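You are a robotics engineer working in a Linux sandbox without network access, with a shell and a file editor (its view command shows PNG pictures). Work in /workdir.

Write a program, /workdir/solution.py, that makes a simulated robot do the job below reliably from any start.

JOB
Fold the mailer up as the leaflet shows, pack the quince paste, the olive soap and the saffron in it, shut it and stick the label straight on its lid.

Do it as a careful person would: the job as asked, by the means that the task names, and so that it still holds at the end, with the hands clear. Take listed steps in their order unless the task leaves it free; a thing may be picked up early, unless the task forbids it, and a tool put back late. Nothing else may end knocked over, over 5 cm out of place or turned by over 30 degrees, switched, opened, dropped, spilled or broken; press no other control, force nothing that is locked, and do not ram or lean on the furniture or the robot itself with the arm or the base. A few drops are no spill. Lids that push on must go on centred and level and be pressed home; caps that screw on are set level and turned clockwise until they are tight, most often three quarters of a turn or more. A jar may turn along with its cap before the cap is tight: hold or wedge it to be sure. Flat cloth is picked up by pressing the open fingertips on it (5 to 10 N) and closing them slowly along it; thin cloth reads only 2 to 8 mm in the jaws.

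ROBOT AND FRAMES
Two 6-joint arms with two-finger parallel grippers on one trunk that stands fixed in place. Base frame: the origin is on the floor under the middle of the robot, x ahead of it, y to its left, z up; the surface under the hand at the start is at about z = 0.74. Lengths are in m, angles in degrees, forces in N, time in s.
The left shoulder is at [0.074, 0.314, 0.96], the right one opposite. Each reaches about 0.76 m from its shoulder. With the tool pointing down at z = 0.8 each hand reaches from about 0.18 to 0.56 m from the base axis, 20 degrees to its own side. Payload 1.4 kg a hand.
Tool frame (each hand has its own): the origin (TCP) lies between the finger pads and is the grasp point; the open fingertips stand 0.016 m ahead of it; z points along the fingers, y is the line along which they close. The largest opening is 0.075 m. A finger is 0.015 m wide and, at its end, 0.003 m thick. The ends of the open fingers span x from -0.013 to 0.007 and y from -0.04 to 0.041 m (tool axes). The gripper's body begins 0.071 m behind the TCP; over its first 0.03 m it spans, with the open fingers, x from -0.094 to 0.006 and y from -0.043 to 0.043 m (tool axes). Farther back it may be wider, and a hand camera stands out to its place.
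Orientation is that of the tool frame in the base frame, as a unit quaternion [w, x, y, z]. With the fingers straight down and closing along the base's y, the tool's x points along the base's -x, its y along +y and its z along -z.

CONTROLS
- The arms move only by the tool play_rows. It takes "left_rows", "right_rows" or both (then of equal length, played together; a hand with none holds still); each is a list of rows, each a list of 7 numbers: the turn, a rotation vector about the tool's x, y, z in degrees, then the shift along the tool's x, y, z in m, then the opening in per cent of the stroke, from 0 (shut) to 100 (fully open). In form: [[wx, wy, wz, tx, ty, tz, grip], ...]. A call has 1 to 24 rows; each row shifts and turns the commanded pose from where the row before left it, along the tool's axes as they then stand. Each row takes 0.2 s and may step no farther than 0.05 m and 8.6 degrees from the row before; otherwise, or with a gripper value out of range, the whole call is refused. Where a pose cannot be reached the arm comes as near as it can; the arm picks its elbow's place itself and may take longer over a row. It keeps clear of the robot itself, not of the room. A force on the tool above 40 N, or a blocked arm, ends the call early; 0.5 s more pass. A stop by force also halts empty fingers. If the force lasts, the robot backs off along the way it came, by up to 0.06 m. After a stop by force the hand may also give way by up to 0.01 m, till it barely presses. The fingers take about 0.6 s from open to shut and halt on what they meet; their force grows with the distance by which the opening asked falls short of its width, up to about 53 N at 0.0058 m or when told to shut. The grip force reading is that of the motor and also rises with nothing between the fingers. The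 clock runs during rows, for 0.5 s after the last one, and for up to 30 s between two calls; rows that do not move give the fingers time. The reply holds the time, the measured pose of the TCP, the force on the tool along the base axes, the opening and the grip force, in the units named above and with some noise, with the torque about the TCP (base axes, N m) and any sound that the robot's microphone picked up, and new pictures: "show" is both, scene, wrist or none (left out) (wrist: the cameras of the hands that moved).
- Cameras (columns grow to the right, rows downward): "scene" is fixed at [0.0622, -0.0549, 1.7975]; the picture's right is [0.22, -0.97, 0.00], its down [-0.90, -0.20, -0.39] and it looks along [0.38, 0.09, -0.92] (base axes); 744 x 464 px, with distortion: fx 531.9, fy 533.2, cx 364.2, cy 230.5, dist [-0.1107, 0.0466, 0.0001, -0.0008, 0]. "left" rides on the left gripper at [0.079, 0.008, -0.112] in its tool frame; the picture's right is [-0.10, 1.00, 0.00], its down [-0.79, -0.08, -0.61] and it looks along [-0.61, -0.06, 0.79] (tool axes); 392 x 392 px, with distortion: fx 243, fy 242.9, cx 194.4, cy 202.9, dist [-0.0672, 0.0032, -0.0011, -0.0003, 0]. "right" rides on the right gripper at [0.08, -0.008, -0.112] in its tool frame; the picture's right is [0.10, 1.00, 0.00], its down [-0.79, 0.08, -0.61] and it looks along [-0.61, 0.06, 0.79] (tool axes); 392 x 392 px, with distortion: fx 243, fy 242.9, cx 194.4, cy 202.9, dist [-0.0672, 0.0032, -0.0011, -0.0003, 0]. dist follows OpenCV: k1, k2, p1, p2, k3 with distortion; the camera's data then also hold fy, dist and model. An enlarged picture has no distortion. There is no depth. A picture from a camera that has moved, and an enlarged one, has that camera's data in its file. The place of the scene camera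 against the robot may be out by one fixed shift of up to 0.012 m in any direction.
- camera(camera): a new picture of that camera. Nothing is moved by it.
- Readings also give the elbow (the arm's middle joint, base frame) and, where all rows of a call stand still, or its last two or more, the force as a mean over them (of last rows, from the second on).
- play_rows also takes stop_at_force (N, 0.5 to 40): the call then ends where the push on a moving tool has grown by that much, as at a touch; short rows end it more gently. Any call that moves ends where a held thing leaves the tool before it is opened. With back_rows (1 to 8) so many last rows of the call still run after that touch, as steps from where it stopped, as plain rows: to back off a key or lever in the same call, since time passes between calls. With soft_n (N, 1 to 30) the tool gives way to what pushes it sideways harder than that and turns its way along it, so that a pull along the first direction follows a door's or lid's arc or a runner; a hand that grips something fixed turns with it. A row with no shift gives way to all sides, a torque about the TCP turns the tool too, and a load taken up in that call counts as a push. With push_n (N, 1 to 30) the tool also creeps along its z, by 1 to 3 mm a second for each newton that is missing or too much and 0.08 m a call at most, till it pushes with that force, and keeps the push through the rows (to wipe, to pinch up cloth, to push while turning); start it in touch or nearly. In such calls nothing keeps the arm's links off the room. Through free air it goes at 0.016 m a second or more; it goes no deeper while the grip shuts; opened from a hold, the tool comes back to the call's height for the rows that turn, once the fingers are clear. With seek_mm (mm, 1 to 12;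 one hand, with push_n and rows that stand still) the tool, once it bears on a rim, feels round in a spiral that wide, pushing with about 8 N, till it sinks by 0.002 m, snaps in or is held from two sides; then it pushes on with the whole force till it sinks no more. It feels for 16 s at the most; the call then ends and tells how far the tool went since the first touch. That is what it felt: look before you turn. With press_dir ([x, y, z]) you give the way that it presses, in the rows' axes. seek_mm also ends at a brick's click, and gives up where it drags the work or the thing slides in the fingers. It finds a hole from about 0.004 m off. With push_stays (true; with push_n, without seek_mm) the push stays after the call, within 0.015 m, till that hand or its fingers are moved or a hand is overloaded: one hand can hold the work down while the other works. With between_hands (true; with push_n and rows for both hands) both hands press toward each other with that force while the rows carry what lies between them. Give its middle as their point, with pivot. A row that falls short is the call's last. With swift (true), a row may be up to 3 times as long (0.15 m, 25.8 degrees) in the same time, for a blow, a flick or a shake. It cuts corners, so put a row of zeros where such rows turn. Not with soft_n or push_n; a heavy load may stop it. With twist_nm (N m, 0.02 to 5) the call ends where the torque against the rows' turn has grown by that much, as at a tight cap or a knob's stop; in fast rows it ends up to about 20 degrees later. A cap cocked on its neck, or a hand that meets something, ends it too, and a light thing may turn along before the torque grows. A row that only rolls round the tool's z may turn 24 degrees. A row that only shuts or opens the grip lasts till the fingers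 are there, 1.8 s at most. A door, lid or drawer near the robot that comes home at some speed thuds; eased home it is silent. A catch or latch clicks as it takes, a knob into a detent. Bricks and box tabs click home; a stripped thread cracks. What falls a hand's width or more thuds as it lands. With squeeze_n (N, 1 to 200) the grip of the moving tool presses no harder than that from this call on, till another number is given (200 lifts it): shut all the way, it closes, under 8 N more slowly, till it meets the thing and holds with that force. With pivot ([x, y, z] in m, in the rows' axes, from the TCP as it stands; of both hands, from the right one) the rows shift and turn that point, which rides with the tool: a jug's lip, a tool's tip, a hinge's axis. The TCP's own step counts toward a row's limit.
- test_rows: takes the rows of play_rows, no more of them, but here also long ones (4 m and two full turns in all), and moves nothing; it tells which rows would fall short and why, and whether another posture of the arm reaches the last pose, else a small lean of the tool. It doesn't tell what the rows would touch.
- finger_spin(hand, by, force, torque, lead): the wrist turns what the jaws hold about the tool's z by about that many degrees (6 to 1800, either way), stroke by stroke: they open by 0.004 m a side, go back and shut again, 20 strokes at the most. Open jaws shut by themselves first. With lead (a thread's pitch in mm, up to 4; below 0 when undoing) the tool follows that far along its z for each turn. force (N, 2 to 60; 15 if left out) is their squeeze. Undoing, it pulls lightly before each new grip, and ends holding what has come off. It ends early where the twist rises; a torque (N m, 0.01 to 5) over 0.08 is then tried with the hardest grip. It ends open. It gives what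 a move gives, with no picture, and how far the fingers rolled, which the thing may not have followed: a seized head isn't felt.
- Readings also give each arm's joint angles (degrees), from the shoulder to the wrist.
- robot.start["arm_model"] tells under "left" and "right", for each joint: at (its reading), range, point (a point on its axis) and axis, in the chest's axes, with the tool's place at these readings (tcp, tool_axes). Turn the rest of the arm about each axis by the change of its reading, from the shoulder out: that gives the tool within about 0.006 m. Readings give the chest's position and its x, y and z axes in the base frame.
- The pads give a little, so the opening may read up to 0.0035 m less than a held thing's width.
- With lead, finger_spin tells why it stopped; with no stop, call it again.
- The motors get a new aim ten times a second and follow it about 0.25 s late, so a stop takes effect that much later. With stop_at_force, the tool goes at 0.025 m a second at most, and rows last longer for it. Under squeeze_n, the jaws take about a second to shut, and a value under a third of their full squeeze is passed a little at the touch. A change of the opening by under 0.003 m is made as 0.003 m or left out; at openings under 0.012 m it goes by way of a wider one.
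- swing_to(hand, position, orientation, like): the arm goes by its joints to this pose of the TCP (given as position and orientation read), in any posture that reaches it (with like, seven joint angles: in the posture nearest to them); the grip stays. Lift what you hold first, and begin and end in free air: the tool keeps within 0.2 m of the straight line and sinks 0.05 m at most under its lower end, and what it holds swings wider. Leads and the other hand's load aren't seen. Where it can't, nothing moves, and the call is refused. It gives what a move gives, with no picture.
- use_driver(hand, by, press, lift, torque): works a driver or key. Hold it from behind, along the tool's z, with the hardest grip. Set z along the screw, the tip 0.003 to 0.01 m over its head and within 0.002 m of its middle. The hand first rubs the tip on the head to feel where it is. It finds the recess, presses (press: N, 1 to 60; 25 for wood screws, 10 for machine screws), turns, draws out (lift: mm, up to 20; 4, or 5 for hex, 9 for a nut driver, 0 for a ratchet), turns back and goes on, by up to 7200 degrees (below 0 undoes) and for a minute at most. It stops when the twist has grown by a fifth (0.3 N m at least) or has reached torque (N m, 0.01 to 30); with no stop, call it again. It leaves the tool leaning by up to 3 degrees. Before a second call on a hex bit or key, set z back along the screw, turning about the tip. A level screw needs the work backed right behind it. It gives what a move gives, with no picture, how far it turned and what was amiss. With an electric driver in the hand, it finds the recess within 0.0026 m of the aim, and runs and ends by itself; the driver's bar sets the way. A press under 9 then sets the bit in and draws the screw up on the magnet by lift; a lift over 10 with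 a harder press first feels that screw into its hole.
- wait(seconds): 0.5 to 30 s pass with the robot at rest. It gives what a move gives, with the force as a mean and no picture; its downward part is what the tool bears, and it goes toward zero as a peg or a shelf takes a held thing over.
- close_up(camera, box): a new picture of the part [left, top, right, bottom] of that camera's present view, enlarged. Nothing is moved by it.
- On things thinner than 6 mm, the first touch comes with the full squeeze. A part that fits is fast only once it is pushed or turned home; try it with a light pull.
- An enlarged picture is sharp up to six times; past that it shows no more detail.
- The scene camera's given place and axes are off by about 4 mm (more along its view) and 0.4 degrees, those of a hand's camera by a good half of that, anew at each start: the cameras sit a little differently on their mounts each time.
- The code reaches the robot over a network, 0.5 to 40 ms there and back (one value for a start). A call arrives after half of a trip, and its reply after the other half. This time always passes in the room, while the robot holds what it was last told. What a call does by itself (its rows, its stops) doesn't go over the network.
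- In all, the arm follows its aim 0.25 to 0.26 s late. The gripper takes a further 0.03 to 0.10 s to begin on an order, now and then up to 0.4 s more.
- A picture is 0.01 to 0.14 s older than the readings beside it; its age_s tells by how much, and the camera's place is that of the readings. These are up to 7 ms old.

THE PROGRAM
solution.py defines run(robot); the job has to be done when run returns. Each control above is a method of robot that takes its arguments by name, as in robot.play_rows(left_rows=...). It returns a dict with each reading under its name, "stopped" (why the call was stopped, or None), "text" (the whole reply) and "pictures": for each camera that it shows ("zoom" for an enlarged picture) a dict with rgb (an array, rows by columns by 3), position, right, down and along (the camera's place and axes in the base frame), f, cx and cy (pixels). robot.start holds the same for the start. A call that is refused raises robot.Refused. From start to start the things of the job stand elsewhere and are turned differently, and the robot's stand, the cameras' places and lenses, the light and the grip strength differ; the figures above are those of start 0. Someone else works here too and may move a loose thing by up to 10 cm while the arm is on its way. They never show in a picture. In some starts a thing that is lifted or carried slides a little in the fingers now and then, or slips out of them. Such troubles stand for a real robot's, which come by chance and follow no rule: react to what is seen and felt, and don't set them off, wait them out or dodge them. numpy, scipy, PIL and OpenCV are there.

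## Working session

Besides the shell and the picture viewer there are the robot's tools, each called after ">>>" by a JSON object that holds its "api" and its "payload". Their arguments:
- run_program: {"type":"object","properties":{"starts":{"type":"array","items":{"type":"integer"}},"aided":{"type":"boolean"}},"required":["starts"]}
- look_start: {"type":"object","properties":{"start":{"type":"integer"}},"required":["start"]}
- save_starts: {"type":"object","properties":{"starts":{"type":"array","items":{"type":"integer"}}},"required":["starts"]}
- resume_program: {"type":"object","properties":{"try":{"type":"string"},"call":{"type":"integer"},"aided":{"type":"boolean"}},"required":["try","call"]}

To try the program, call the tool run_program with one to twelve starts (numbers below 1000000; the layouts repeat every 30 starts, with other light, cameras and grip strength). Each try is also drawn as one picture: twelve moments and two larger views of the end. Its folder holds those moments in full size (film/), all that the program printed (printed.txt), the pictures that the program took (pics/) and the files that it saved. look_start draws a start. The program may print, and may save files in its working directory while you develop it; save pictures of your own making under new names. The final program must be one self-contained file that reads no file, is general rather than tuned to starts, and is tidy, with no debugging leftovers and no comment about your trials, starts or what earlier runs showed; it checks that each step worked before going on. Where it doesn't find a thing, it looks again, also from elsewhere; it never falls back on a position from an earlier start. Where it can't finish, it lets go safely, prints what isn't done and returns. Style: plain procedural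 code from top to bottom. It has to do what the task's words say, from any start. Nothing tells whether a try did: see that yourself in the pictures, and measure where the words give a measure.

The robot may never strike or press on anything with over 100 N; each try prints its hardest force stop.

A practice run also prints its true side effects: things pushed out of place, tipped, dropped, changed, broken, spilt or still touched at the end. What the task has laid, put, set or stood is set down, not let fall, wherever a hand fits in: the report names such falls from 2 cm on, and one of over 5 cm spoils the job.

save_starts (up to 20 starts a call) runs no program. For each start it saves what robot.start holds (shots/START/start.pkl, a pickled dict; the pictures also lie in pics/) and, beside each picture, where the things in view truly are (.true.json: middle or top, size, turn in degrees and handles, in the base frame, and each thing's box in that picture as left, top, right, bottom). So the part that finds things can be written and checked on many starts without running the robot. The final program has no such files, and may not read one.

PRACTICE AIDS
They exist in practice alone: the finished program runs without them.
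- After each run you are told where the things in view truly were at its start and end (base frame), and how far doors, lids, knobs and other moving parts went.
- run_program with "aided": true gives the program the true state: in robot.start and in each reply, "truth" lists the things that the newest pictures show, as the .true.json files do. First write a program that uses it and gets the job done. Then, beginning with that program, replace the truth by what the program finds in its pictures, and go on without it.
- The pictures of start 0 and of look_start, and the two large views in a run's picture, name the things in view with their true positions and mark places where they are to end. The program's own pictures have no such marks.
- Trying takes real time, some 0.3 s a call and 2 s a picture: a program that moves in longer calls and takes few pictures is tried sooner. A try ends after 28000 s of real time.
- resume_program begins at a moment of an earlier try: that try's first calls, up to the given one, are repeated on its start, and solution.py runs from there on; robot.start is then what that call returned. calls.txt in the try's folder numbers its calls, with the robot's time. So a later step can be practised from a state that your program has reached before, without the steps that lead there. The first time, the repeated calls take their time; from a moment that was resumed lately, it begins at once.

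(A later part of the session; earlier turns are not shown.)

```bash
cd /workdir; cat src/1_geometry.py src/2_motion.py
```

```text
"""Folds a card mailer, packs three cartons into it, shuts it and sticks a label on its lid.

Poses are 4x4 matrices in the base frame. A hand's pose is that of its fingers' ends, with the tool's axes.
The mailer's frame lies in the middle of its floor: X to its right, Y towards its lid, Z up.
"""
import itertools
import re

import cv2
import numpy as np
from scipy.optimize import least_squares
from scipy.spatial.transform import Rotation

TABLE = 0.74
CARD = 0.003
STROKE = 0.075
HANDS = ("left", "right")
OTHER = {"left": "right", "right": "left"}
SIGN = {"left": -1, "right": 1}
X, Y, UP = np.eye(3)
S = {}


class Trouble(Exception):
    """A step did not go as it should."""


def require(condition, complaint):
    if not condition:
        raise Trouble(complaint)


# ---------------------------------------------------------------- geometry

def unit(v):
    return np.asarray(v, float) / (np.linalg.norm(v) + 1e-12)


def rot(axis, degrees):
    return cv2.Rodrigues(unit(axis) * np.radians(degrees))[0]


def rotvec(R):
    return np.degrees(Rotation.from_matrix(R).as_rotvec())


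def cos_sin(degrees):
    return np.cos(np.radians(degrees)), np.sin(np.radians(degrees))


def frame(R, p):
    T = np.eye(4)
    T[:3, :3], T[:3, 3] = R, p
    return T


def shift(p):
    return frame(np.eye(3), p)


def hinge(point, axis, degrees):
    R = rot(axis, degrees)
    return frame(R, point - R @ point)


def apply(T, points):
    return np.asarray(points, float) @ T[:3, :3].T + T[:3, 3]


def level(x, y, yaw, z=TABLE + CARD / 2):
    return frame(rot(UP, yaw), [x, y, z])


def yaw_of(T):
    return np.degrees(np.arctan2(T[1, 0], T[0, 0]))


def apart(a, b):
    """Distance and angle between two poses."""
    return np.linalg.norm(b[:3, 3] - a[:3, 3]), np.linalg.norm(rotvec(a[:3, :3].T @ b[:3, :3]))


def between(a, b, n):
    turn = rotvec(a[:3, :3].T @ b[:3, :3])
    return [frame(a[:3, :3] @ rot(turn, t * np.linalg.norm(turn)), a[:3, 3] + t * (b[:3, 3] - a[:3, 3]))
            for t in np.arange(1, n + 1) / n]


def raised(T, height):
    return shift(height * UP) @ T


def backed(T, distance):
    return T @ shift([0, 0, -distance])


def tool_axes(pointing, camera):
    """Tool axes with the fingers along `pointing` and the camera's side towards `camera`."""
    z = unit(pointing)
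    x = unit(camera - z * (z @ camera))
    return np.column_stack([x, np.cross(z, x), z])


def corners(size):
    """Corners of a block that stands on the origin."""
    return np.array(list(itertools.product((-0.5, 0.5), (-0.5, 0.5), (0, 1)))) * size


def distance_to(T, size, points):
    """How near the points come to a block that stands at T."""
    local = apply(np.linalg.inv(T), points) - size[2] / 2 * UP
    return np.linalg.norm(np.maximum(np.abs(local) - np.divide(size, 2), 0), axis=-1).min()


# ---------------------------------------------------------------- the things

SIZES = {"olive soap": (0.06, 0.04, 0.018), "quince paste": (0.075, 0.048, 0.018), "saffron": (0.052, 0.036, 0.017),
         "label": (0.056, 0.084, 0.0002), "feeder": (0.12, 0.118, 0.076)}
CARTONS = ("olive soap", "quince paste", "saffron")


def mailer_panels():
    """For each panel its parent, a point on its crease, the crease's axis and its outline in the flat blank."""
    def mirrored(half):
        return half + [(-x, y) for x, y in half[::-1]]
    panels = {
        "base": (None, None, None, mirrored([(.0932, -.054), (.0932, .054)])),
        "front": ("base", -.054 * Y, -X,
                  mirrored([(.004, -.1085), (.009, -.1122), (.0107, -.1183), (.09, -.1183), (.09, -.054)])),
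        "back": ("base", .054 * Y, X, mirrored([(.09, .054), (.09, .119)])),
        "lid": ("back", .119 * Y, X, mirrored([(.0824, .119), (.0824, .2237)])),
        "tuck": ("lid", .2237 * Y, X,
                 mirrored([(.0772, .2237), (.0772, .2605), (.074, .2716), (.0658, .2795), (.0547, .2826)]))}
    ear = [(.09, .0575), (.135, .0575), (.139, .0614), (.139, .1013), (.1144, .1155), (.09, .117)]
    wing = [(.0824, .1215), (.0946, .1234), (.107, .13), (.119, .141), (.129, .153), (.1377, .1657), (.1377, .1973),
            (.0824, .2167)]
    outer = [(.0932, -.054), (.0985, -.0555), (.158, -.0555), (.158, .0555), (.0985, .0555), (.0932, .054)]
    top = [(.158, -.0515), (.1652, -.0512), (.1652, .0512), (.158, .0515)]
    inner = [(.1652, -.0512), (.227, -.048), (.227, .048), (.1652, .0512)]
    for side, s in SIGN.items():
        for name, parent, x, outline in (
                ("front ear", "front", .0897, [(x, -y) for x, y in ear[::-1]]), ("back ear", "back", .0897, ear),
                ("wing", "lid", .082, wing), ("outer", "base", .0932, outer), ("top", f"{side} outer", .1582, top),
                ("inner", f"{side} top", .1652, inner)):
            panels[f"{side} {name}"] = (parent, s * x * X, -s * Y, [(s * x, y) for x, y in outline[::s]])
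    return panels


PANELS = mailer_panels()


def panel_frames(angles):
    """Where the flat blank's frame lies for each panel, in the mailer's frame, with the creases at these angles."""
    frames = {"base": np.eye(4)}
    for name, (parent, point, axis, _) in PANELS.items():
        if parent:
            frames[name] = frames[parent] @ hinge(point, axis, angles.get(name, 0.0))
    return frames


def border(outline, step):
    """Points along an outline, with their outward normals."""
    outline = np.c_[outline, np.zeros(len(outline))]
    points, normals = [], []
    for a, b in zip(outline, np.roll(outline, -1, 0)):
        n = max(1, round(np.linalg.norm(b - a) / step))
        points += [a + t * (b - a) for t in (np.arange(n) + 0.5) / n]
        normals += [np.cross(unit(b - a), UP)] * n
    return np.array(points), np.array(normals)


def within(name, point):
    return cv2.pointPolygonTest(np.float32(PANELS[name][3]), (float(point[0]), float(point[1])), False) >= 0


def cut_edge():
    """Points on the upper side of the flat blank's cut edge, with their outward normals."""
    points, normals = map(np.vstack, zip(*(border(panel[3], 0.005) for panel in PANELS.values())))
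    free = [not any(within(name, p + d * n) for name in PANELS for d in (0.001, 0.005)) for p, n in zip(points, normals)]
    return points[free] + CARD / 2 * UP, normals[free]


OUTLINE, OUTWARD = cut_edge()


def blank_mask(yaw, half, cell):
    """The flat blank on a square grid whose columns run along x and rows along y."""
    n = round(half / cell)
    mask = np.zeros((2 * n + 1, 2 * n + 1), np.uint8)
    for panel in PANELS.values():
        outline = np.array(panel[3]) @ rot(UP, yaw)[:2, :2].T / cell + n
        cv2.fillPoly(mask, [np.int32(np.round(outline * 16))], 1, shift=4)
    return mask


# ---------------------------------------------------------------- the arms

JOINTS = [0, 1, 3, 4, 5, 6]
TIP = shift([0, 0, 0.016])
SINK = -0.0015 * UP
STIFFNESS = np.radians([80.0, 80.0, 80.0, 10.0, 10.0, 10.0])  # of the servos, N m a degree
FLEX = np.array([0.05, 0.05, 0.06, 0.45, 0.9, 0.5])  # give behind the encoders, degrees a N m
LAG = np.array([0.25, 1.0, 0.55, 0.6, 0.5, 0.45])  # degrees that friction holds a joint back
SAG = np.array([0.0, 0.14, 0.08, 0.0, 0.0, 0.0])
MASSES = np.array([0, 1.3, 1.0, 0.4, 0.4, 0.7])
MOST_GIVE = 0.09
NO_FORCE = np.zeros(3)


def read_pose(hand):
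    w, x, y, z = S["reply"][hand + "_orientation"]
    return frame(Rotation.from_quat([x, y, z, w]).as_matrix(), S["reply"][hand + "_position"])


def read_joints(hand):
    return np.array(S["reply"][hand + "_joint angles"])[JOINTS]


def opening(hand):
    return S["reply"][hand + "_opening"]


def begin(robot):
    """Sets up what is known of the arms. `errors` holds joint zeros, base shift and the camera's mount."""
    S.clear()
    S.update(robot=robot, reply=robot.start, M=np.eye(4), angles={}, things={}, held=None, load=None)
    S["scene"] = {**robot.start["pictures"]["scene"], "correction": np.eye(4)}
    chest = np.array(robot.start["chest position"])
    for hand in HANDS:
        model = robot.start["arm_model"][hand]
        S[hand] = dict(
            zero=np.array(model["at"])[JOINTS], range=np.array(model["range"])[JOINTS].T,
            points=np.array(model["point"])[JOINTS] + chest, axes=np.array([unit(model["axis"][j]) for j in JOINTS]),
            tool=frame(Rotation.from_matrix(np.array(model["tool_axes"]).T).as_matrix(), model["tcp"] + chest),
            errors=np.zeros(15), contact=np.zeros(3), way=np.zeros(6), gap=STROKE, sightings=[])
        start_afresh(hand)


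def start_afresh(hand):
    """Takes the measured pose for the commanded one."""
    S[hand].update(command=read_pose(hand), sent=read_joints(hand), push=NO_FORCE)
    S[hand]["aim"] = joints(hand)


def call(name, **arguments):
    try:
        reply = getattr(S["robot"], name)(**arguments)
    except S["robot"].Refused as refusal:
        raise Trouble(f"{name} was refused: {refusal}")
    if "left_position" in reply:
        S["reply"] = reply
    return reply


def chain(hand, q):
    """The TCP's pose, the joints' points and the joints' axes at the joint angles q."""
    arm, T, points, axes = S[hand], np.eye(4), [], []
    for point, axis, turn in zip(arm["points"], arm["axes"], q - arm["zero"]):
        points.append(apply(T, point))
        axes.append(T[:3, :3] @ axis)
        T = T @ hinge(point, axis, turn)
    return T @ arm["tool"], np.array(points), np.array(axes)


def torques(hand, q, push, weight=0.0):
    """Joint torques from what the fingers push against and from the arm's weight."""
    T, points, axes = chain(hand, q)
    centres = np.array([points[0], points[1:3].mean(0), points[2:4].mean(0), *points[3:5], apply(T, [-0.03, 0, -0.1])])
    moments = np.cumsum((MASSES[:, None] * centres)[::-1], 0)[::-1] - np.cumsum(MASSES[::-1])[::-1, None] * points
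    levers = apply(T @ TIP, S[hand]["contact"]) - points
    return (axes * (np.cross(moments, -9.8 * weight * UP) - np.cross(levers, push))).sum(1)


def joints(hand):
    """The joints' true angles."""
    q = read_joints(hand)
    return q + S[hand]["errors"][:6] + FLEX * torques(hand, q, S[hand]["push"], 1.0)


def tip_at(hand, q):
    return shift(S[hand]["errors"][6:9] + SINK) @ chain(hand, q)[0] @ TIP


def pose(hand):
    return tip_at(hand, joints(hand))


def aimed(hand):
    return tip_at(hand, S[hand]["aim"])


def limits(hand):
    """The joints' usable range, short of their stops and of a stretched elbow."""
    low, high = S[hand]["range"] + S[hand]["errors"][:6]
    return low + [2, 2, 20, 2, 2, 2], high - 2


def solve_joints(hand, T, q):
    """Joint angles near q for the pose T and by how much they miss it; at a joint's limit the attitude gives way."""
    low, high = limits(hand)
    goal = shift(-S[hand]["errors"][6:9] - SINK) @ T
    for _ in range(50):
        now, points, axes = chain(hand, q)
        now = now @ TIP
        error = np.r_[goal[:3, 3] - now[:3, 3], np.radians(rotvec(goal[:3, :3] @ now[:3, :3].T))]
        J = np.vstack([np.cross(axes, now[:3, 3] - points).T, axes.T])
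        step = np.linalg.lstsq(np.vstack([J, 0.01 * np.eye(6)]), np.r_[error, np.zeros(6)], rcond=None)[0]
        stuck = ((q <= low) & (step < 0)) | ((q >= high) & (step > 0))
        if stuck.any():
            weights = np.repeat([1, 0.02], 3)
            J = np.vstack([weights[:, None] * J * ~stuck, 0.002 * np.eye(6)])
            step = np.linalg.lstsq(J, np.r_[weights * error, np.zeros(6)], rcond=None)[0]
        if np.abs(step).max() < 1e-4:
            break
        q = np.clip(q + np.degrees(step) * min(1, 0.4 / np.abs(step).max()), low, high)
    return q, np.linalg.norm(error[:3]) / 0.003 + np.degrees(np.linalg.norm(error[3:])) / 10


def best_joints(hand, T):
    """As solve_joints, in whichever posture reaches T; a miss under 1 is near enough."""
    tried = []
    for roll in (0, -80, 80):
        tried.append(solve_joints(hand, T, np.array([30.0 * SIGN[hand], 40, 85, 30, 90, roll])))
        if tried[-1][1] < 0.1:
            break
    return min(tried, key=lambda result: result[1])


def track(hand, way, step, turn):
    """Rows of (joints, force, gap) along straight lines through a pose, or a list of poses.

    A pose may come in a tuple with the force to push with there (in the mailer's frame) and the jaws' gap.
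    """
    q, T, force, gap, rows = S[hand]["aim"], aimed(hand), S[hand]["push"], S[hand]["gap"], []
    for stop in way if isinstance(way, list) else [way]:
        goal, push, *wanted = stop if isinstance(stop, tuple) else (stop, NO_FORCE)
        push, wanted = S["M"][:3, :3] @ push, wanted[0] if wanted else gap
        distance, angle = apart(T, goal)
        n = int(np.ceil(max(distance / step, angle / turn, np.linalg.norm(push - force) / 7, 1e-6)))
        for t, P in zip(np.arange(1, n + 1) / n, between(T, goal, n)):
            q, miss = solve_joints(hand, P, q)
            require(miss < 1, f"the {hand} hand can't reach")
            f = force + t * (push - force)
            give = apart(chain(hand, q - torques(hand, q, f) / STIFFNESS)[0], chain(hand, q)[0])[0]
            rows.append((q, f * min(1, MOST_GIVE / (give + 1e-9)), gap + t * (wanted - gap)))
        T, force, gap = goal, push, wanted
    return rows


def by_joints(hand, way):
    """Rows of (joints, force, gap) that turn all joints evenly from pose to pose."""
    start, rows = S[hand]["aim"], []
    for T in way if isinstance(way, list) else [way]:
        goal, miss = best_joints(hand, T)
        require(miss < 1, f"the {hand} hand can't reach")
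        poses = [tip_at(hand, q) for q in np.linspace(start, goal, 9)]
        n = int(np.ceil(8 * np.max([np.divide(apart(a, b), (0.04, 7.5)) for a, b in zip(poses, poses[1:])]) + 1e-6))
        rows += [(q, NO_FORCE, S[hand]["gap"]) for q in np.linspace(start, goal, n + 1)[1:]]
        start = goal
    return rows


def next_row(hand, q, force, gap):
    """The row that brings the soft arm to q while it pushes with that force."""
    arm = S[hand]
    sent = q - arm["errors"][:6] - FLEX * torques(hand, q, force, 1.0) - torques(hand, q, force) / STIFFNESS
    arm["way"] = np.clip(arm["way"] + (sent - arm["sent"]) / 0.15, -1, 1)
    target = np.clip(sent - SAG + LAG * arm["way"], arm["range"][0] + 0.5, arm["range"][1] - 0.5)
    move = np.linalg.inv(arm["command"]) @ chain(hand, target)[0]
    turn, offset = rotvec(move[:3, :3]), move[:3, 3]
    turn, offset = unit(turn) * min(np.linalg.norm(turn), 8.5), unit(offset) * min(np.linalg.norm(offset), 0.049)
    arm.update(command=arm["command"] @ frame(rot(turn, np.linalg.norm(turn)), offset), aim=q, push=force, sent=sent,
               gap=gap)
    return [float(v) for v in (*turn, *offset, np.clip(100 * gap / STROKE, 0, 100))]


def drive(paths, hold=0, **options):
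    """Plays the hands' rows together, the last of them `hold` more times, and returns what the robot said."""
    total, done, said = max(map(len, paths.values())) + hold, 0, ""
    while done < total:
        span = range(done, min(done + 24, total))
        rows = {hand + "_rows": [next_row(hand, *path[min(k, len(path) - 1)]) for k in span]
                for hand, path in paths.items()}
        reply = call("play_rows", **rows, **options)
        said, stopped, done = said + reply["text"], reply["stopped"] or "", span.stop
        if "held thing" in stopped and S["load"] not in paths:
            done = span.start + int(re.search(r"row (\d+)", stopped).group(1)) - 1
            for hand in paths:
                S[hand]["command"] = read_pose(hand)
        elif stopped or "out of reach" in reply["text"]:
            for hand in paths:
                start_afresh(hand)
            raise Trouble(stopped or "a move fell short")
    return said


def go(hand, way, other=None, gap=None, step=0.008, turn=5.0, **options):
    """Moves a hand, and the other one along with it if it has a way too, in straight lines."""
    if gap is not None:
        S[hand]["gap"] = gap
    ways = {hand: way, OTHER[hand]: other}
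    return drive({h: track(h, w, step, turn) for h, w in ways.items() if w is not None}, **options)


def fly(hand, way, other=None, gap=None, **options):
    """As go, but through free air and by the joints; a gap is for both hands."""
    ways = {h: w for h, w in ((hand, way), (OTHER[hand], other)) if w is not None}
    for h in ways if gap is not None else ():
        S[h]["gap"] = gap
    return drive({h: by_joints(h, w) for h, w in ways.items()}, **options)


def pause(seconds):
    call("wait", seconds=seconds)


def at(point, pointing, camera):
    """A hand's pose given in the mailer's frame."""
    return S["M"] @ frame(tool_axes(pointing, np.asarray(camera, float)), point)


def shifted(T, offset):
    return shift(S["M"][:3, :3] @ offset) @ T


def finger(T, x=0.0, y=0.0):
    """The hand's pose that puts the point (x, y) of the fingers' ends at T."""
    return T @ shift([-x, -y, 0])


def resting(T):
    """The hand's pose that puts the lowest corner of the shut fingers at T."""
    return finger(T, 0.006 if T[2, 0] < 0 else -0.008, -0.003 * np.sign(T[2, 1]))


def turned(T, point, axis, degrees):
    """T turned about a line given in the mailer's frame."""
    return hinge(apply(S["M"], point), S["M"][:3, :3] @ axis, degrees) @ T


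def fingertip(hand):
    """Where the hand touches, in the mailer's frame."""
    return apply(np.linalg.inv(S["M"]) @ pose(hand), S[hand]["contact"])


def shoulder(hand):
    return S[hand]["points"][0] * [1, 1, 0]


def parked(hand):
    s = SIGN[hand]
    return frame(tool_axes([0.1, -0.15 * s, -1], np.array([-1, s, 0])), [0.22, -0.48 * s, 0.97])


def park():
    fly("left", parked("left"), parked("right"), gap=STROKE, hold=1)
```

```bash
cd /workdir; cat src/3_vision.py src/4_fit.py src/5_goods.py
```

```text
# ---------------------------------------------------------------- pictures

def project(pic, points):
    d = np.asarray(points, float) - pic["position"]
    z = np.maximum(d @ pic["along"], 1e-3)
    x, y = d @ pic["right"] / z, d @ pic["down"] / z
    if "dist" in pic:
        k1, k2, p1, p2, k3 = pic["dist"]
        r2 = np.minimum(x * x + y * y, 2.5)
        k = 1 + r2 * (k1 + r2 * (k2 + r2 * k3))
        x, y = x * k + 2 * p1 * x * y + p2 * (r2 + 2 * x * x), y * k + p1 * (r2 + 2 * y * y) + 2 * p2 * x * y
    return np.stack([pic["cx"] + pic["f"] * x, pic["cy"] + pic.get("fy", pic["f"]) * y], -1)


def small_move(x):
    return frame(Rotation.from_rotvec(x[:3]).as_matrix(), x[3:6])


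def camera_frame(pic):
    axes = np.column_stack([pic["right"], pic["down"], pic["along"]])
    return frame(Rotation.from_matrix(axes).as_matrix(), pic["position"])


def placed(pic, C):
    return {**pic, "right": C[:3, 0], "down": C[:3, 1], "along": C[:3, 2], "position": C[:3, 3]}


def snapshot(camera, box=None):
    """A new picture with its log colours, its camera put where the calibration says it stands."""
    if box is None:
        pic = call("camera", camera=camera)["pictures"][camera]
    else:
        pic = call("close_up", camera=camera, box=[float(v) for v in box])["pictures"]["zoom"]
    pic = {**pic, "log": np.log(cv2.GaussianBlur(np.float32(pic["rgb"]), (0, 0), 0.7) + 4), "camera": camera}
    if camera == "scene":
        return placed(pic, S["scene"]["correction"] @ camera_frame(pic))
    pic.update(read=read_joints(camera), mount=np.linalg.inv(read_pose(camera) @ TIP) @ camera_frame(pic))
    return placed(pic, pose(camera) @ pic["mount"] @ small_move(S[camera]["errors"][9:]))


def scene_of(points, margin=0.02):
    """An enlarged scene picture that holds these points."""
    whole = placed(S["scene"], S["scene"]["correction"] @ camera_frame(S["scene"]))
    px = project(whole, points)
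    size = np.array(whole["rgb"].shape[1::-1], float)
    half = size / 2 * np.clip(((np.ptp(px, axis=0) + 2 * margin * whole["f"]) / size).max(), 1 / 6, 1)
    middle = np.clip((px.min(0) + px.max(0)) / 2, half, size - half)
    return snapshot("scene", np.r_[middle - half, middle + half])


def sample(image, px):
    px = np.asarray(px, np.float32)
    rows = px.reshape(-1, px.shape[-2], 2)
    values = cv2.remap(image, rows[..., 0], rows[..., 1], cv2.INTER_LINEAR, borderValue=(np.nan,) * 3)
    return values.reshape(px.shape[:-1] + image.shape[2:])


def from_above(pic, centre, half, z, cell):
    """Log colours of the plane z on a square grid whose columns run along x and rows along y, and that grid."""
    ticks = np.arange(-half, half + cell / 2, cell)
    x, y = np.meshgrid(centre[0] + ticks, centre[1] + ticks)
    grid = np.stack([x, y, np.full_like(x, z)], -1)
    ahead = (grid - pic["position"]) @ pic["along"] > 0.02
    return np.where(ahead[..., None], sample(pic["log"], project(pic, grid)), np.nan), grid


def warmth(log):
    """Near zero on the robot and on paper, more on the card, most on the wood."""
    return log[..., 0] - log[..., 2]


def viewing(hand, target, lean=(0.1, 0.0), roll=0, distance=0.39):
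    """A pose from which the hand's camera sees the target; lean is along and across the arm's line."""
    out = np.r_[target[:2], 0] - shoulder(hand)
    along = lean[0] + max(0.0, 2.6 * (np.linalg.norm(out) - 0.42))
    R = tool_axes(along * unit(out) + lean[1] * SIGN[hand] * np.cross(UP, unit(out)) - UP,
                  rot(UP, SIGN[hand] * roll) @ -out)
    return frame(R, target - R @ (np.array([0.08, 0, -0.128]) + distance * np.array([-0.4, 0, 0.92])))


# ---------------------------------------------------------------- the flat blank, and calibrating on it

FINGERTIPS = np.array([(0.006, 0.0393, -0.0003), (0.006, -0.0393, -0.0003)])
ARM_PRIOR = np.r_[[3.0] * 6, [0.015] * 3, [0.004] * 3, 0.0015, 0.0015, 0.0025]
VIEWS = [((0.1, 0.0), 0), ((0.35, 0.4), 60), ((0.45, 0.0), -70), ((0.1, 0.5), 15), ((0.5, -0.1), 75), ((0.3, 0.3), -40)]


def match_blank(pic, centre, reach, yaws, cell=0.004):
    """The flat blank's likeliest pose within reach of centre (or None), and the card's warmth."""
    log, grid = from_above(pic, centre, 0.32 + reach, TABLE + CARD, cell)
    warm = warmth(log)
    lit = np.nan_to_num(log[..., 0]) > np.percentile(pic["log"][..., 0], 75) - 1.0
    counts, edges = np.histogram(warm[lit], np.arange(-0.5, 2.5, 0.02))
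    counts = cv2.GaussianBlur(np.float32(counts)[None], (0, 0), 2)[0]
    peaks = [edges[i] + 0.01 for i in range(len(counts))
             if counts[i] == counts[max(i - 5, 0):i + 6].max() > 0.04 * counts.max()]
    best, found = 0.0, (None, None)
    for card in peaks:
        like = np.where(lit, np.exp(-((warm - card) / 0.13) ** 2), 0)
        wood = np.where(lit, np.clip((warm - card - 0.12) / 0.12, 0, 1), 0)
        for yaw in yaws if wood.sum() > 0.1 * lit.sum() else ():
            inside = blank_mask(yaw, 0.32, cell)
            ring = cv2.dilate(inside, np.ones((13, 13), np.uint8)) - inside
            score = cv2.matchTemplate(np.float32(like - wood), np.float32(inside) - ring, cv2.TM_CCORR)
            _, peak, _, (col, row) = cv2.minMaxLoc(score / (inside.sum() + ring.sum()))
            if peak > best:
                best, found = peak, (level(*grid[row + len(ring) // 2, col + len(ring) // 2, :2], yaw), card)
    return found


def outline_edges(pic, M, card, span):
    """Where the blank's cut edge shows within span pixels of its place: points, pixel normals and pixels."""
    px = project(pic, apply(M, OUTLINE))
    along = project(pic, apply(M, OUTLINE + 0.001 * np.cross(UP, OUTWARD))) - px
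    normal = along[:, ::-1] * [-1, 1] / (np.linalg.norm(along, axis=1)[:, None] + 1e-9)
    steps = np.arange(-span - 2, span + 2.01, 0.5)
    log = sample(pic["log"], px[:, None] + steps[None, :, None] * normal[:, None])
    warm, lit = warmth(log), log[..., 0] > np.percentile(pic["log"][..., 0], 75) - 1.0
    like = np.exp(-((warm - card) / 0.16) ** 2) * lit
    score = np.nan_to_num(np.clip(like[:, :-6] - like[:, 6:], 0, 1) * (warm[:, 6:] > warm[:, :-6]) * lit[:, 6:])
    weight = score ** 4 * (np.abs(np.arange(score.shape[1]) - score.argmax(1)[:, None]) < 5)
    offset = weight @ steps[3:-3] / (weight.sum(1) + 1e-9)
    seen = (score.max(1) > 0.4) & ((apply(M, OUTLINE) - pic["position"]) @ pic["along"] > 0.05)
    return OUTLINE[seen], normal[seen], (px + offset[:, None] * normal)[seen]


def misfit(pic, M, edges):
    points, normal, px = edges
    return ((project(pic, apply(M, points)) - px) * normal).sum(1)


def fit_blank(pic, M, card, spans, tilt):
    """The blank's pose refined on its outline, or None; the camera's attitude may be out by `tilt` radians."""
    x, prior = np.zeros(6), np.array([tilt, tilt, 0.2, 0.05, 0.05, 0.2 * tilt])
    for span in spans:
        edges = outline_edges(pic, M @ small_move(x), card, span)
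        if len(edges[0]) < 40:
            return None
        x = least_squares(lambda x: np.r_[misfit(pic, M @ small_move(x), edges), x / prior], x,
                          loss="cauchy", f_scale=max(span / 6, 0.6), x_scale=prior).x
    M = M @ small_move(x)
    shown = sample(pic["log"], project(pic, apply(M, OUTLINE)))[:, 0] > np.percentile(pic["log"][..., 0], 75) - 0.8
    return M if (np.abs(misfit(pic, M, edges)) < 1.2).sum() > 0.6 * max(shown.sum(), 80) else None


def spot_blank(tilt):
    """The flat blank's pose as the scene camera shows it; an arm that may hide it is moved."""
    table = np.array([(x, y, TABLE) for x in (0.15, 0.78) for y in (-0.3, 0.45)])
    for height in (0.0, 0.1, -0.1):
        if height:
            fly("left", *(raised(parked(hand), height) for hand in HANDS), hold=1)
        M, card = match_blank(scene_of(table, 0), (0.43, 0.08), 0.24, range(0, 360, 6))
        seen = None if M is None else fit_blank(scene_of(apply(M, OUTLINE)), M, card, (16, 8, 4, 3), tilt)
        if seen is not None:
            return seen
    raise Trouble("the flat mailer is not to be seen")


def find_blank():
    """Looks for the flat blank and tells whether it lies where it was thought to."""
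    before, seen = S["M"], spot_blank(0.002)
    S["M"] = level(*seen[:2, 3], yaw_of(seen))
    return np.all(np.less(apart(before, S["M"]), (0.002, 0.7)))


def fingertip_pixels(pictures, expected):
    """The open fingers' ends in a hand's pictures, where they alone stay dark; None if they aren't clear."""
    grey = np.float32(np.percentile([pic["rgb"][..., 0] for pic in pictures], 75, axis=0))
    found = []
    for u, v in expected:
        patch = cv2.resize(cv2.getRectSubPix(grey, (41, 41), (float(u), float(v) + 6)), None, fx=4, fy=4)
        dark, light = np.percentile(patch, [5, 70])
        _, parts = cv2.connectedComponents(np.uint8(patch < (dark + light) / 2))
        rows, cols = np.nonzero(parts == np.bincount(parts[-1], minlength=2)[1:].argmax() + 1)
        if light < 1.8 * dark or not len(rows) or rows.min() == 0:
            return None
        found.append((u + (cols[rows < rows.min() + 12].mean() - 81.5) / 4, v + 6 + (rows.min() - 81.5) / 4))
    return np.array(found)


def calibrate(hand):
    """Fits the arm's errors to its sightings of the blank, and tells how badly each of them agrees."""
    arm, first = S[hand], S[hand]["sightings"][0][0]
    tips = fingertip_pixels([s[0] for s in arm["sightings"]], project(placed(first, first["mount"]), FINGERTIPS))
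    flexed = [pic["read"] + FLEX * torques(hand, pic["read"], NO_FORCE, 1.0) for pic, _, _ in arm["sightings"]]

    def residuals(x):
        out = [x / ARM_PRIOR]
        for q, (pic, seen, M) in zip(flexed, arm["sightings"]):
            C = shift(x[6:9]) @ chain(hand, q + x[:6])[0] @ TIP @ pic["mount"] @ small_move(x[9:])
            D = np.linalg.inv(M) @ C @ np.linalg.inv(camera_frame(pic)) @ seen
            out += [D[:3, 3] / 0.001, rotvec(D[:3, :3]) / 0.25]
        if tips is not None:
            out.append(np.ravel(project(placed(first, first["mount"] @ small_move(x[9:])), FINGERTIPS) - tips) / 0.7)
        return np.concatenate(out)
    fit = least_squares(residuals, arm["errors"], x_scale=ARM_PRIOR)
    arm.update(aim=arm["aim"] + fit.x[:6] - arm["errors"][:6], errors=fit.x)
    return np.abs(fit.fun[15:15 + 6 * len(flexed)]).reshape(-1, 6).max(1)


def sight(hand, views):
    """Calibrates an arm on views of the flat blank; views of a blank that has moved meanwhile are taken again."""
    sightings, kept = S[hand]["sightings"], len(S[hand]["sightings"])
    for _ in range(3):
        for lean, roll in views:
            T = viewing(hand, apply(S["M"], 0.03 * Y), lean, roll)
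            if best_joints(hand, T)[1] > 1:
                continue
            fly(hand, T, gap=STROKE, hold=1)
            pic = snapshot(hand)
            M, card = match_blank(pic, S["M"][:2, 3], 0.06, yaw_of(S["M"]) + np.arange(-9, 10, 3))
            seen = None if M is None else fit_blank(pic, M, card, (24, 16, 10, 6, 3, 3), 0.08)
            if seen is not None:
                sightings.append((pic, seen, S["M"]))
                calibrate(hand)
        fly(hand, parked(hand), hold=1)
        if not find_blank():
            del sightings[kept:]
        elif len(sightings) >= kept + 2:
            break
        else:
            views = VIEWS
    require(len(sightings) >= 2, f"the {hand} camera doesn't show the mailer")
    while (misses := calibrate(hand)).max() > 5 and len(sightings) > 2:
        sightings.pop(misses.argmax())


def survey():
    """Takes the flat blank for the measure of all things: the scene camera and both arms are set by it."""
    park()
    seen = spot_blank(0.01)
    S["M"] = level(*seen[:2, 3], yaw_of(seen))
    S["scene"]["correction"] = S["M"] @ np.linalg.inv(seen)
    for hand in HANDS:
        sight(hand, VIEWS[:3])


# ---------------------------------------------------------------- the cartons and the label

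HEIGHTS = {**dict.fromkeys(CARTONS, TABLE), "label": TABLE + 0.075}
FEEDER = shift([0, 0.041, -0.075])


def ramp(value, low, high):
    return np.clip((np.nan_to_num(value, nan=low) - low) / (high - low), 0, 1)


def likeness(name, log, pic):
    """How much these log colours look like the thing's, from 0 to 1."""
    wood = pic["log"][::4, ::4][warmth(pic["log"][::4, ::4]) > 0.55]
    wood = np.median(wood, axis=0) if len(wood) else np.array([5.0, 4.65, 4.2])
    red, yellow, light = log[..., 0] - log[..., 1], log[..., 1] - log[..., 2], log[..., 0] - wood[0]
    if name == "quince paste":
        return ramp(yellow - wood[1] + wood[2], 0.15, 0.3) * ramp(red, 0.2, 0.3) * ramp(light, -0.9, -0.6)
    if name == "olive soap":
        return ramp(yellow - red, 0.3, 0.45) * ramp(-red, -0.1, 0.0) * ramp(light, -1.8, -1.4)
    if name == "saffron":
        return ramp(red - yellow, 0.1, 0.3) * ramp(red, 0.5, 0.65) * ramp(light, -1.4, -1.0)
    grey = ramp(-warmth(log), -0.4, -0.25)
    return grey * (ramp(light, -0.1, 0.15) if name == "label" else ramp(-light, 0.1, 0.4))


def filled(shape, px):
    """A mask of the pixels' convex hull."""
    return cv2.fillConvexPoly(np.zeros(shape, np.uint8), cv2.convexHull(np.int32(np.clip(px, -4e3, 4e3) * 16)), 1, shift=4)


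def climb(score, x, steps, rounds):
    """Raises score(x) by trying each number up and down by its step, and halves the steps `rounds` times."""
    x, best = np.array(x, float), score(x)
    for scale in 0.5 ** np.arange(rounds):
        for _ in range(8):
            before = best
            for move in np.vstack([np.diag(steps), -np.diag(steps)]) * scale:
                if (value := score(x + move)) > best:
                    x, best = x + move, value
            if best == before:
                break
    return x, best


def match_thing(name, pic, centre, reach, foot, cell=0.003):
    """The thing's likeliest pose within reach of centre, or None."""
    log, grid = from_above(pic, centre, reach + 0.12, foot + 0.8 * SIZES[name][2], cell)
    like = cv2.morphologyEx(np.float32(likeness(name, log, pic)), cv2.MORPH_CLOSE, np.ones((3, 3)))
    best, found, n = 0.3, None, round(0.12 / cell)
    for yaw in range(0, 360 if name == "label" else 180, 12):
        def mask(thing, T=np.eye(4)):
            return filled((2 * n + 1,) * 2, apply(level(0, 0, yaw) @ T, corners(SIZES[thing]))[:, :2] / cell + n)
        inside = mask(name)
        ring = cv2.dilate(inside, np.ones((11, 11), np.uint8)) - cv2.dilate(inside, np.ones((5, 5), np.uint8))
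        score = cv2.matchTemplate(like, np.float32(inside / inside.sum() - 1.5 * ring / ring.sum()), cv2.TM_CCORR)
        if name == "label":
            dark = mask("feeder", FEEDER) * (1 - inside) - 0.3 * ring * (1 - mask("feeder", FEEDER))
            score *= cv2.matchTemplate(np.float32(likeness("feeder", log, pic)), np.float32(dark / np.maximum(dark, 0).sum()),
                                       cv2.TM_CCORR).clip(0)
        _, peak, _, (col, row) = cv2.minMaxLoc(score)
        if peak > best:
            best, found = peak, level(*grid[row + n, col + n, :2], yaw, foot)
    return found


def fit_thing(name, pic, T, least=0.75):
    """The thing's pose refined on its colour, or None if less than that share of it shows."""
    block = corners(SIZES[name])
    width = int(np.ptp(project(pic, apply(T, block)), axis=0).max() / 10) | 1
    like = cv2.morphologyEx(np.float32(likeness(name, pic["log"], pic)), cv2.MORPH_CLOSE, np.ones((width, width)))

    def mask(x):
        return filled(like.shape, project(pic, apply(T @ level(*x, 0), block)))
    x, _ = climb(lambda x: cv2.mean(like - 0.45, m := mask(x))[0] * cv2.countNonZero(m), (0, 0, 0), (0.004, 0.004, 5), 5)
    px = project(pic, apply(T @ level(*x, 0), block))
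    whole = np.all((px > -2) & (px < np.add(like.shape[::-1], 2)))
    return T @ level(*x, 0) if whole and cv2.mean(like, mask(x))[0] > least else None


def spot_thing(name, pic, centre, reach, foot=None, least=0.75):
    T = match_thing(name, pic, centre, reach, foot or HEIGHTS[name])
    return None if T is None else fit_thing(name, pic, T, least)


def look_from_above(name, centre, reach):
    """The thing's pose as the scene camera shows it, or None."""
    area = apply(shift([*centre, TABLE]), corners([2 * reach, 2 * reach, 0.08]))
    T = match_thing(name, scene_of(area, 0), centre, reach, HEIGHTS[name])
    return None if T is None else fit_thing(name, scene_of(apply(T, corners(SIZES[name])), 0.04), T)


def find(name):
    """Finds a carton or the label with the scene camera, or else with the hands' cameras."""
    T = look_from_above(name, (0.47, 0.08), 0.56)
    stations = [("left", (0.4, 0.44)), ("right", (0.45, -0.25)), ("left", (0.58, 0.32)), ("right", (0.55, -0.1))]
    for hand, centre in stations[::1 if name in CARTONS[:2] else -1]:
        if T is not None:
            break
        fly(hand, viewing(hand, np.r_[centre, TABLE]), gap=STROKE, hold=1)
        T = spot_thing(name, snapshot(hand), centre, 0.28)
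        fly(hand, parked(hand), hold=1)
    require(T is not None, f"the {name} is not to be seen")
    S["things"][name] = T
    if name == "label":
        S["things"]["feeder"] = T @ FEEDER
    return T


def find_leaflet():
    """Points on the table where the white leaflet begins, beyond the place of work."""
    pic = scene_of(apply(shift([0.7, 0.15, TABLE]), corners([0.3, 0.7, 0])), 0)
    log, grid = from_above(pic, (0.9, 0.15), 0.32, TABLE, 0.008)
    white = cv2.morphologyEx(np.uint8(likeness("label", log, pic) > 0.3), cv2.MORPH_OPEN, np.ones((2, 2)))
    return grid[(white > 0) & (grid[..., 0] < 0.8) & (grid[..., 1] > -0.05)]


def see(creases={}):
    pass


# ---------------------------------------------------------------- handling the cartons

PLATE = shift([0.057, 0, 0.845]), (0.2, 1.0, 0.05)
FINGER_SECTIONS = ((0, -.008, .003), (.015, -.018, .005), (.03, -.028, .007), (.045, -.042, .013), (.058, -.057, .018),
                   (.073, -.092, .024), (.105, -.094, .024))  # distance from the end, far edge, thickness


def hand_points(gap):
    fingers = [(x, s * (gap / 2 + thick), -d) for s in (1, -1) for d, edge, thick in FINGER_SECTIONS
               for x in np.linspace(edge, 0.006, 4)]
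    camera = list(itertools.product((0.066, 0.104), (-0.022, 0.022), (-0.116, -0.152)))
    wrist = list(itertools.product((-0.075, -0.013), (-0.031, 0.031), (-0.16, -0.21)))
    return np.array(fingers + camera + wrist)


def fits(hand, T, gap, but=(), room=0.006):
    """Whether the hand reaches T with ease and keeps clear of the robot and of all things but some."""
    points = apply(T, hand_points(gap))
    others = [name for name in S["things"] if name not in but]
    if any(distance_to(S["things"][name], SIZES[name], points) < room for name in others):
        return False
    q, miss = best_joints(hand, T)
    low, high = limits(hand)
    return (miss < 0.1 and min(*(q - low), *(high - q)) > 2 and distance_to(*PLATE, points) > 0.02
            and distance_to(*PLATE, chain(hand, q)[1][3:5]) > 0.065)


def carton_grip(bearing, lean):
    """The hand's pose in the frame of a carton's foot; it points along the bearing and leans back from it."""
    u, (c, s) = rot(UP, bearing) @ X, cos_sin(lean)
    return frame(tool_axes(s * u - c * UP, -u), 0.006 * s * u + (0.004 + 0.006 * s) * UP)


def width_of(name, bearing):
    return SIZES[name][1 - round(bearing / 90) % 2]


def can_grip(name, hand, C, bearing, lean, skew=0):
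    T, gap = C @ carton_grip(bearing + skew, lean), min(width_of(name, bearing) + 0.022, STROKE)
    return all(fits(hand, raised(T, height), gap, but=[name]) for height in (0, 0.06, 0.12))


def packing_grip(name, C):
    """A grip (hand, bearing, lean) with which the carton at C goes into the mailer, or None."""
    hand, bearings, leans = ("right", (90, 270), (15, 8, 0)) if name == "saffron" else ("left", (0, 180), (28, 22, 35))
    grips = [(hand, bearing, lean) for lean in leans for bearing in bearings]
    return next((grip for grip in grips if can_grip(name, hand, C, *grip[1:])), None)


def any_grip(name, C):
    """Any grip (hand, bearing, lean, skew) on the carton at C, or None; the jaws turn it straight by the skew."""
    hand = "right" if name == "saffron" else "left"
    bearings = (0, 180) if name == "quince paste" else (0, 180, 90, 270)
    grips = [(hand, b, lean, skew) for skew in (0, 15, -15, 25, -25) for lean in (20, 5, 35, 45, 55) for b in bearings]
    return next((grip for grip in grips if can_grip(name, hand, C, *grip[1:])), None)


def out_of_the_way(name, C):
    y = apply(C, corners(SIZES[name]))[:, 1]
    return y.max() < -0.14 if name == "saffron" else y.min() > 0.44


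def waiting_place(name, hand, bearing, lean):
    """A free place beside the work where this grip can set the carton down, and from which it can be packed."""
    ys = (-0.21, -0.26, -0.31, -0.36, -0.41) if hand == "right" else (0.49, 0.52)
    spots = sorted(itertools.product(np.arange(0.38, 0.56, 0.02), ys), key=lambda p: abs(p[0] - 0.38) + abs(p[1]))
    others = [other for other in S["things"] if other != name]
    for (x, y), turn in itertools.product(spots, (0, -30, 30, -60, 60)):
        out = np.array([x, y, 0]) - shoulder(hand)
        C = level(x, y, np.degrees(np.arctan2(out[1], out[0])) + turn - bearing, TABLE)
        rim = apply(C, border(corners(SIZES[name])[[0, 4, 6, 2], :2], 0.01)[0])
        if (all(distance_to(S["things"][other], SIZES[other], rim) > 0.03 for other in others)
                and out_of_the_way(name, C) and can_grip(name, hand, C, bearing, lean) and packing_grip(name, C)):
            return C
    raise Trouble(f"there is no room for the {name}")


def pick(name, hand, bearing, lean, skew=0):
    """Takes the carton up, unless a last look from close by shows it elsewhere; tells whether the hand holds it."""
    C, G, width = S["things"][name], carton_grip(bearing + skew, lean), width_of(name, bearing)
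    fly(hand, [raised(C @ G, 0.12), raised(C @ G, 0.06)], gap=min(width + 0.025, STROKE), hold=1)
    seen = fit_thing(name, snapshot(hand), C, 0.6)
    if seen is not None and np.all(np.less(apart(C, seen), (0.015, 12))):
        go(hand, [raised(seen @ G, 0.025), seen @ G], step=0.012, hold=1)
        go(hand, seen @ G, gap=width - 0.004, squeeze_n=7, hold=3)
        if abs(opening(hand) - width) < 0.003:
            S["load"] = hand
            go(hand, raised(seen @ G, 0.11), step=0.02)
            return True
        go(hand, seen @ G, gap=min(width + 0.02, STROKE), hold=1)
    go(hand, raised(C @ G, 0.12), step=0.025)
    fly(hand, parked(hand), hold=1)
    return False


def set_down(hand, way, width):
    """Lowers the carton along the way and opens the jaws just wide enough to leave it."""
    go(hand, way, step=0.004, hold=1)
    S["load"] = None
    go(hand, aimed(hand), gap=width + 0.006, hold=1)


def set_aside(name):
    """Moves a carton to where it can wait and be packed from; tells whether it could be gripped."""
    grip = any_grip(name, S["things"][name])
    if grip is None:
        return False
    hand, bearing, lean, _ = grip
    T = waiting_place(name, hand, bearing, lean) @ carton_grip(bearing, lean)
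    if pick(name, *grip):
        fly(hand, raised(T, 0.11))
        go(hand, raised(T, 0.015), step=0.02)
        set_down(hand, T, width_of(name, bearing))
        go(hand, raised(T, 0.1), step=0.025)
        fly(hand, parked(hand), hold=1)
    find(name)
    return True


def clear_table():
    """Finds the cartons and the feeder, and moves those cartons that lie in the way of the folding."""
    for name in ("label", *CARTONS):
        find(name)
    for _ in range(8):
        astray = [name for name in CARTONS if not out_of_the_way(name, S["things"][name])]
        if not astray:
            return
        require(any(set_aside(name) for name in astray), f"the {astray[0]} can't be gripped")
    raise Trouble("the cartons stay in the way")


def stow(name, hand, bearing, lean, xs):
    """Brings the carton in over the front wall, lowers it at the first of the xs and slides it to the last."""
    G = carton_grip(bearing, lean)

    def spot(x, height):
        turn, y = (90, 0.004) if hand == "left" else (180, 0.0)
        return S["M"] @ level(x, y, turn - bearing, CARD / 2 + height) @ G
    above = shifted(spot(xs[0], 0.085), -0.006 * Y)
    before = shifted(above, [SIGN[hand] * 0.03, -0.045, 0.01])
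    aside = shifted(before, SIGN[hand] * 0.17 * X)
    fly(hand, aside)
    go(hand, [before, above, spot(xs[0], 0.02)], step=0.02)
    set_down(hand, [spot(xs[0], 0.002), spot(xs[-1], 0.002), spot(xs[-1], 0.0)], width_of(name, bearing))
    go(hand, [spot(xs[-1], 0.075), before, aside], step=0.025)
    fly(hand, parked(hand), hold=1)


def pack(name, xs):
    """Puts a carton into the mailer, its long side from front to back."""
    for _ in range(5):
        grip = packing_grip(name, find(name))
        if grip is None:
            require(set_aside(name), f"the {name} can't be gripped")
            continue
        see()
        if pick(name, *grip):
            stow(name, *grip, xs)
            del S["things"][name]
            return
    raise Trouble(f"the {name} could not be picked up")
```

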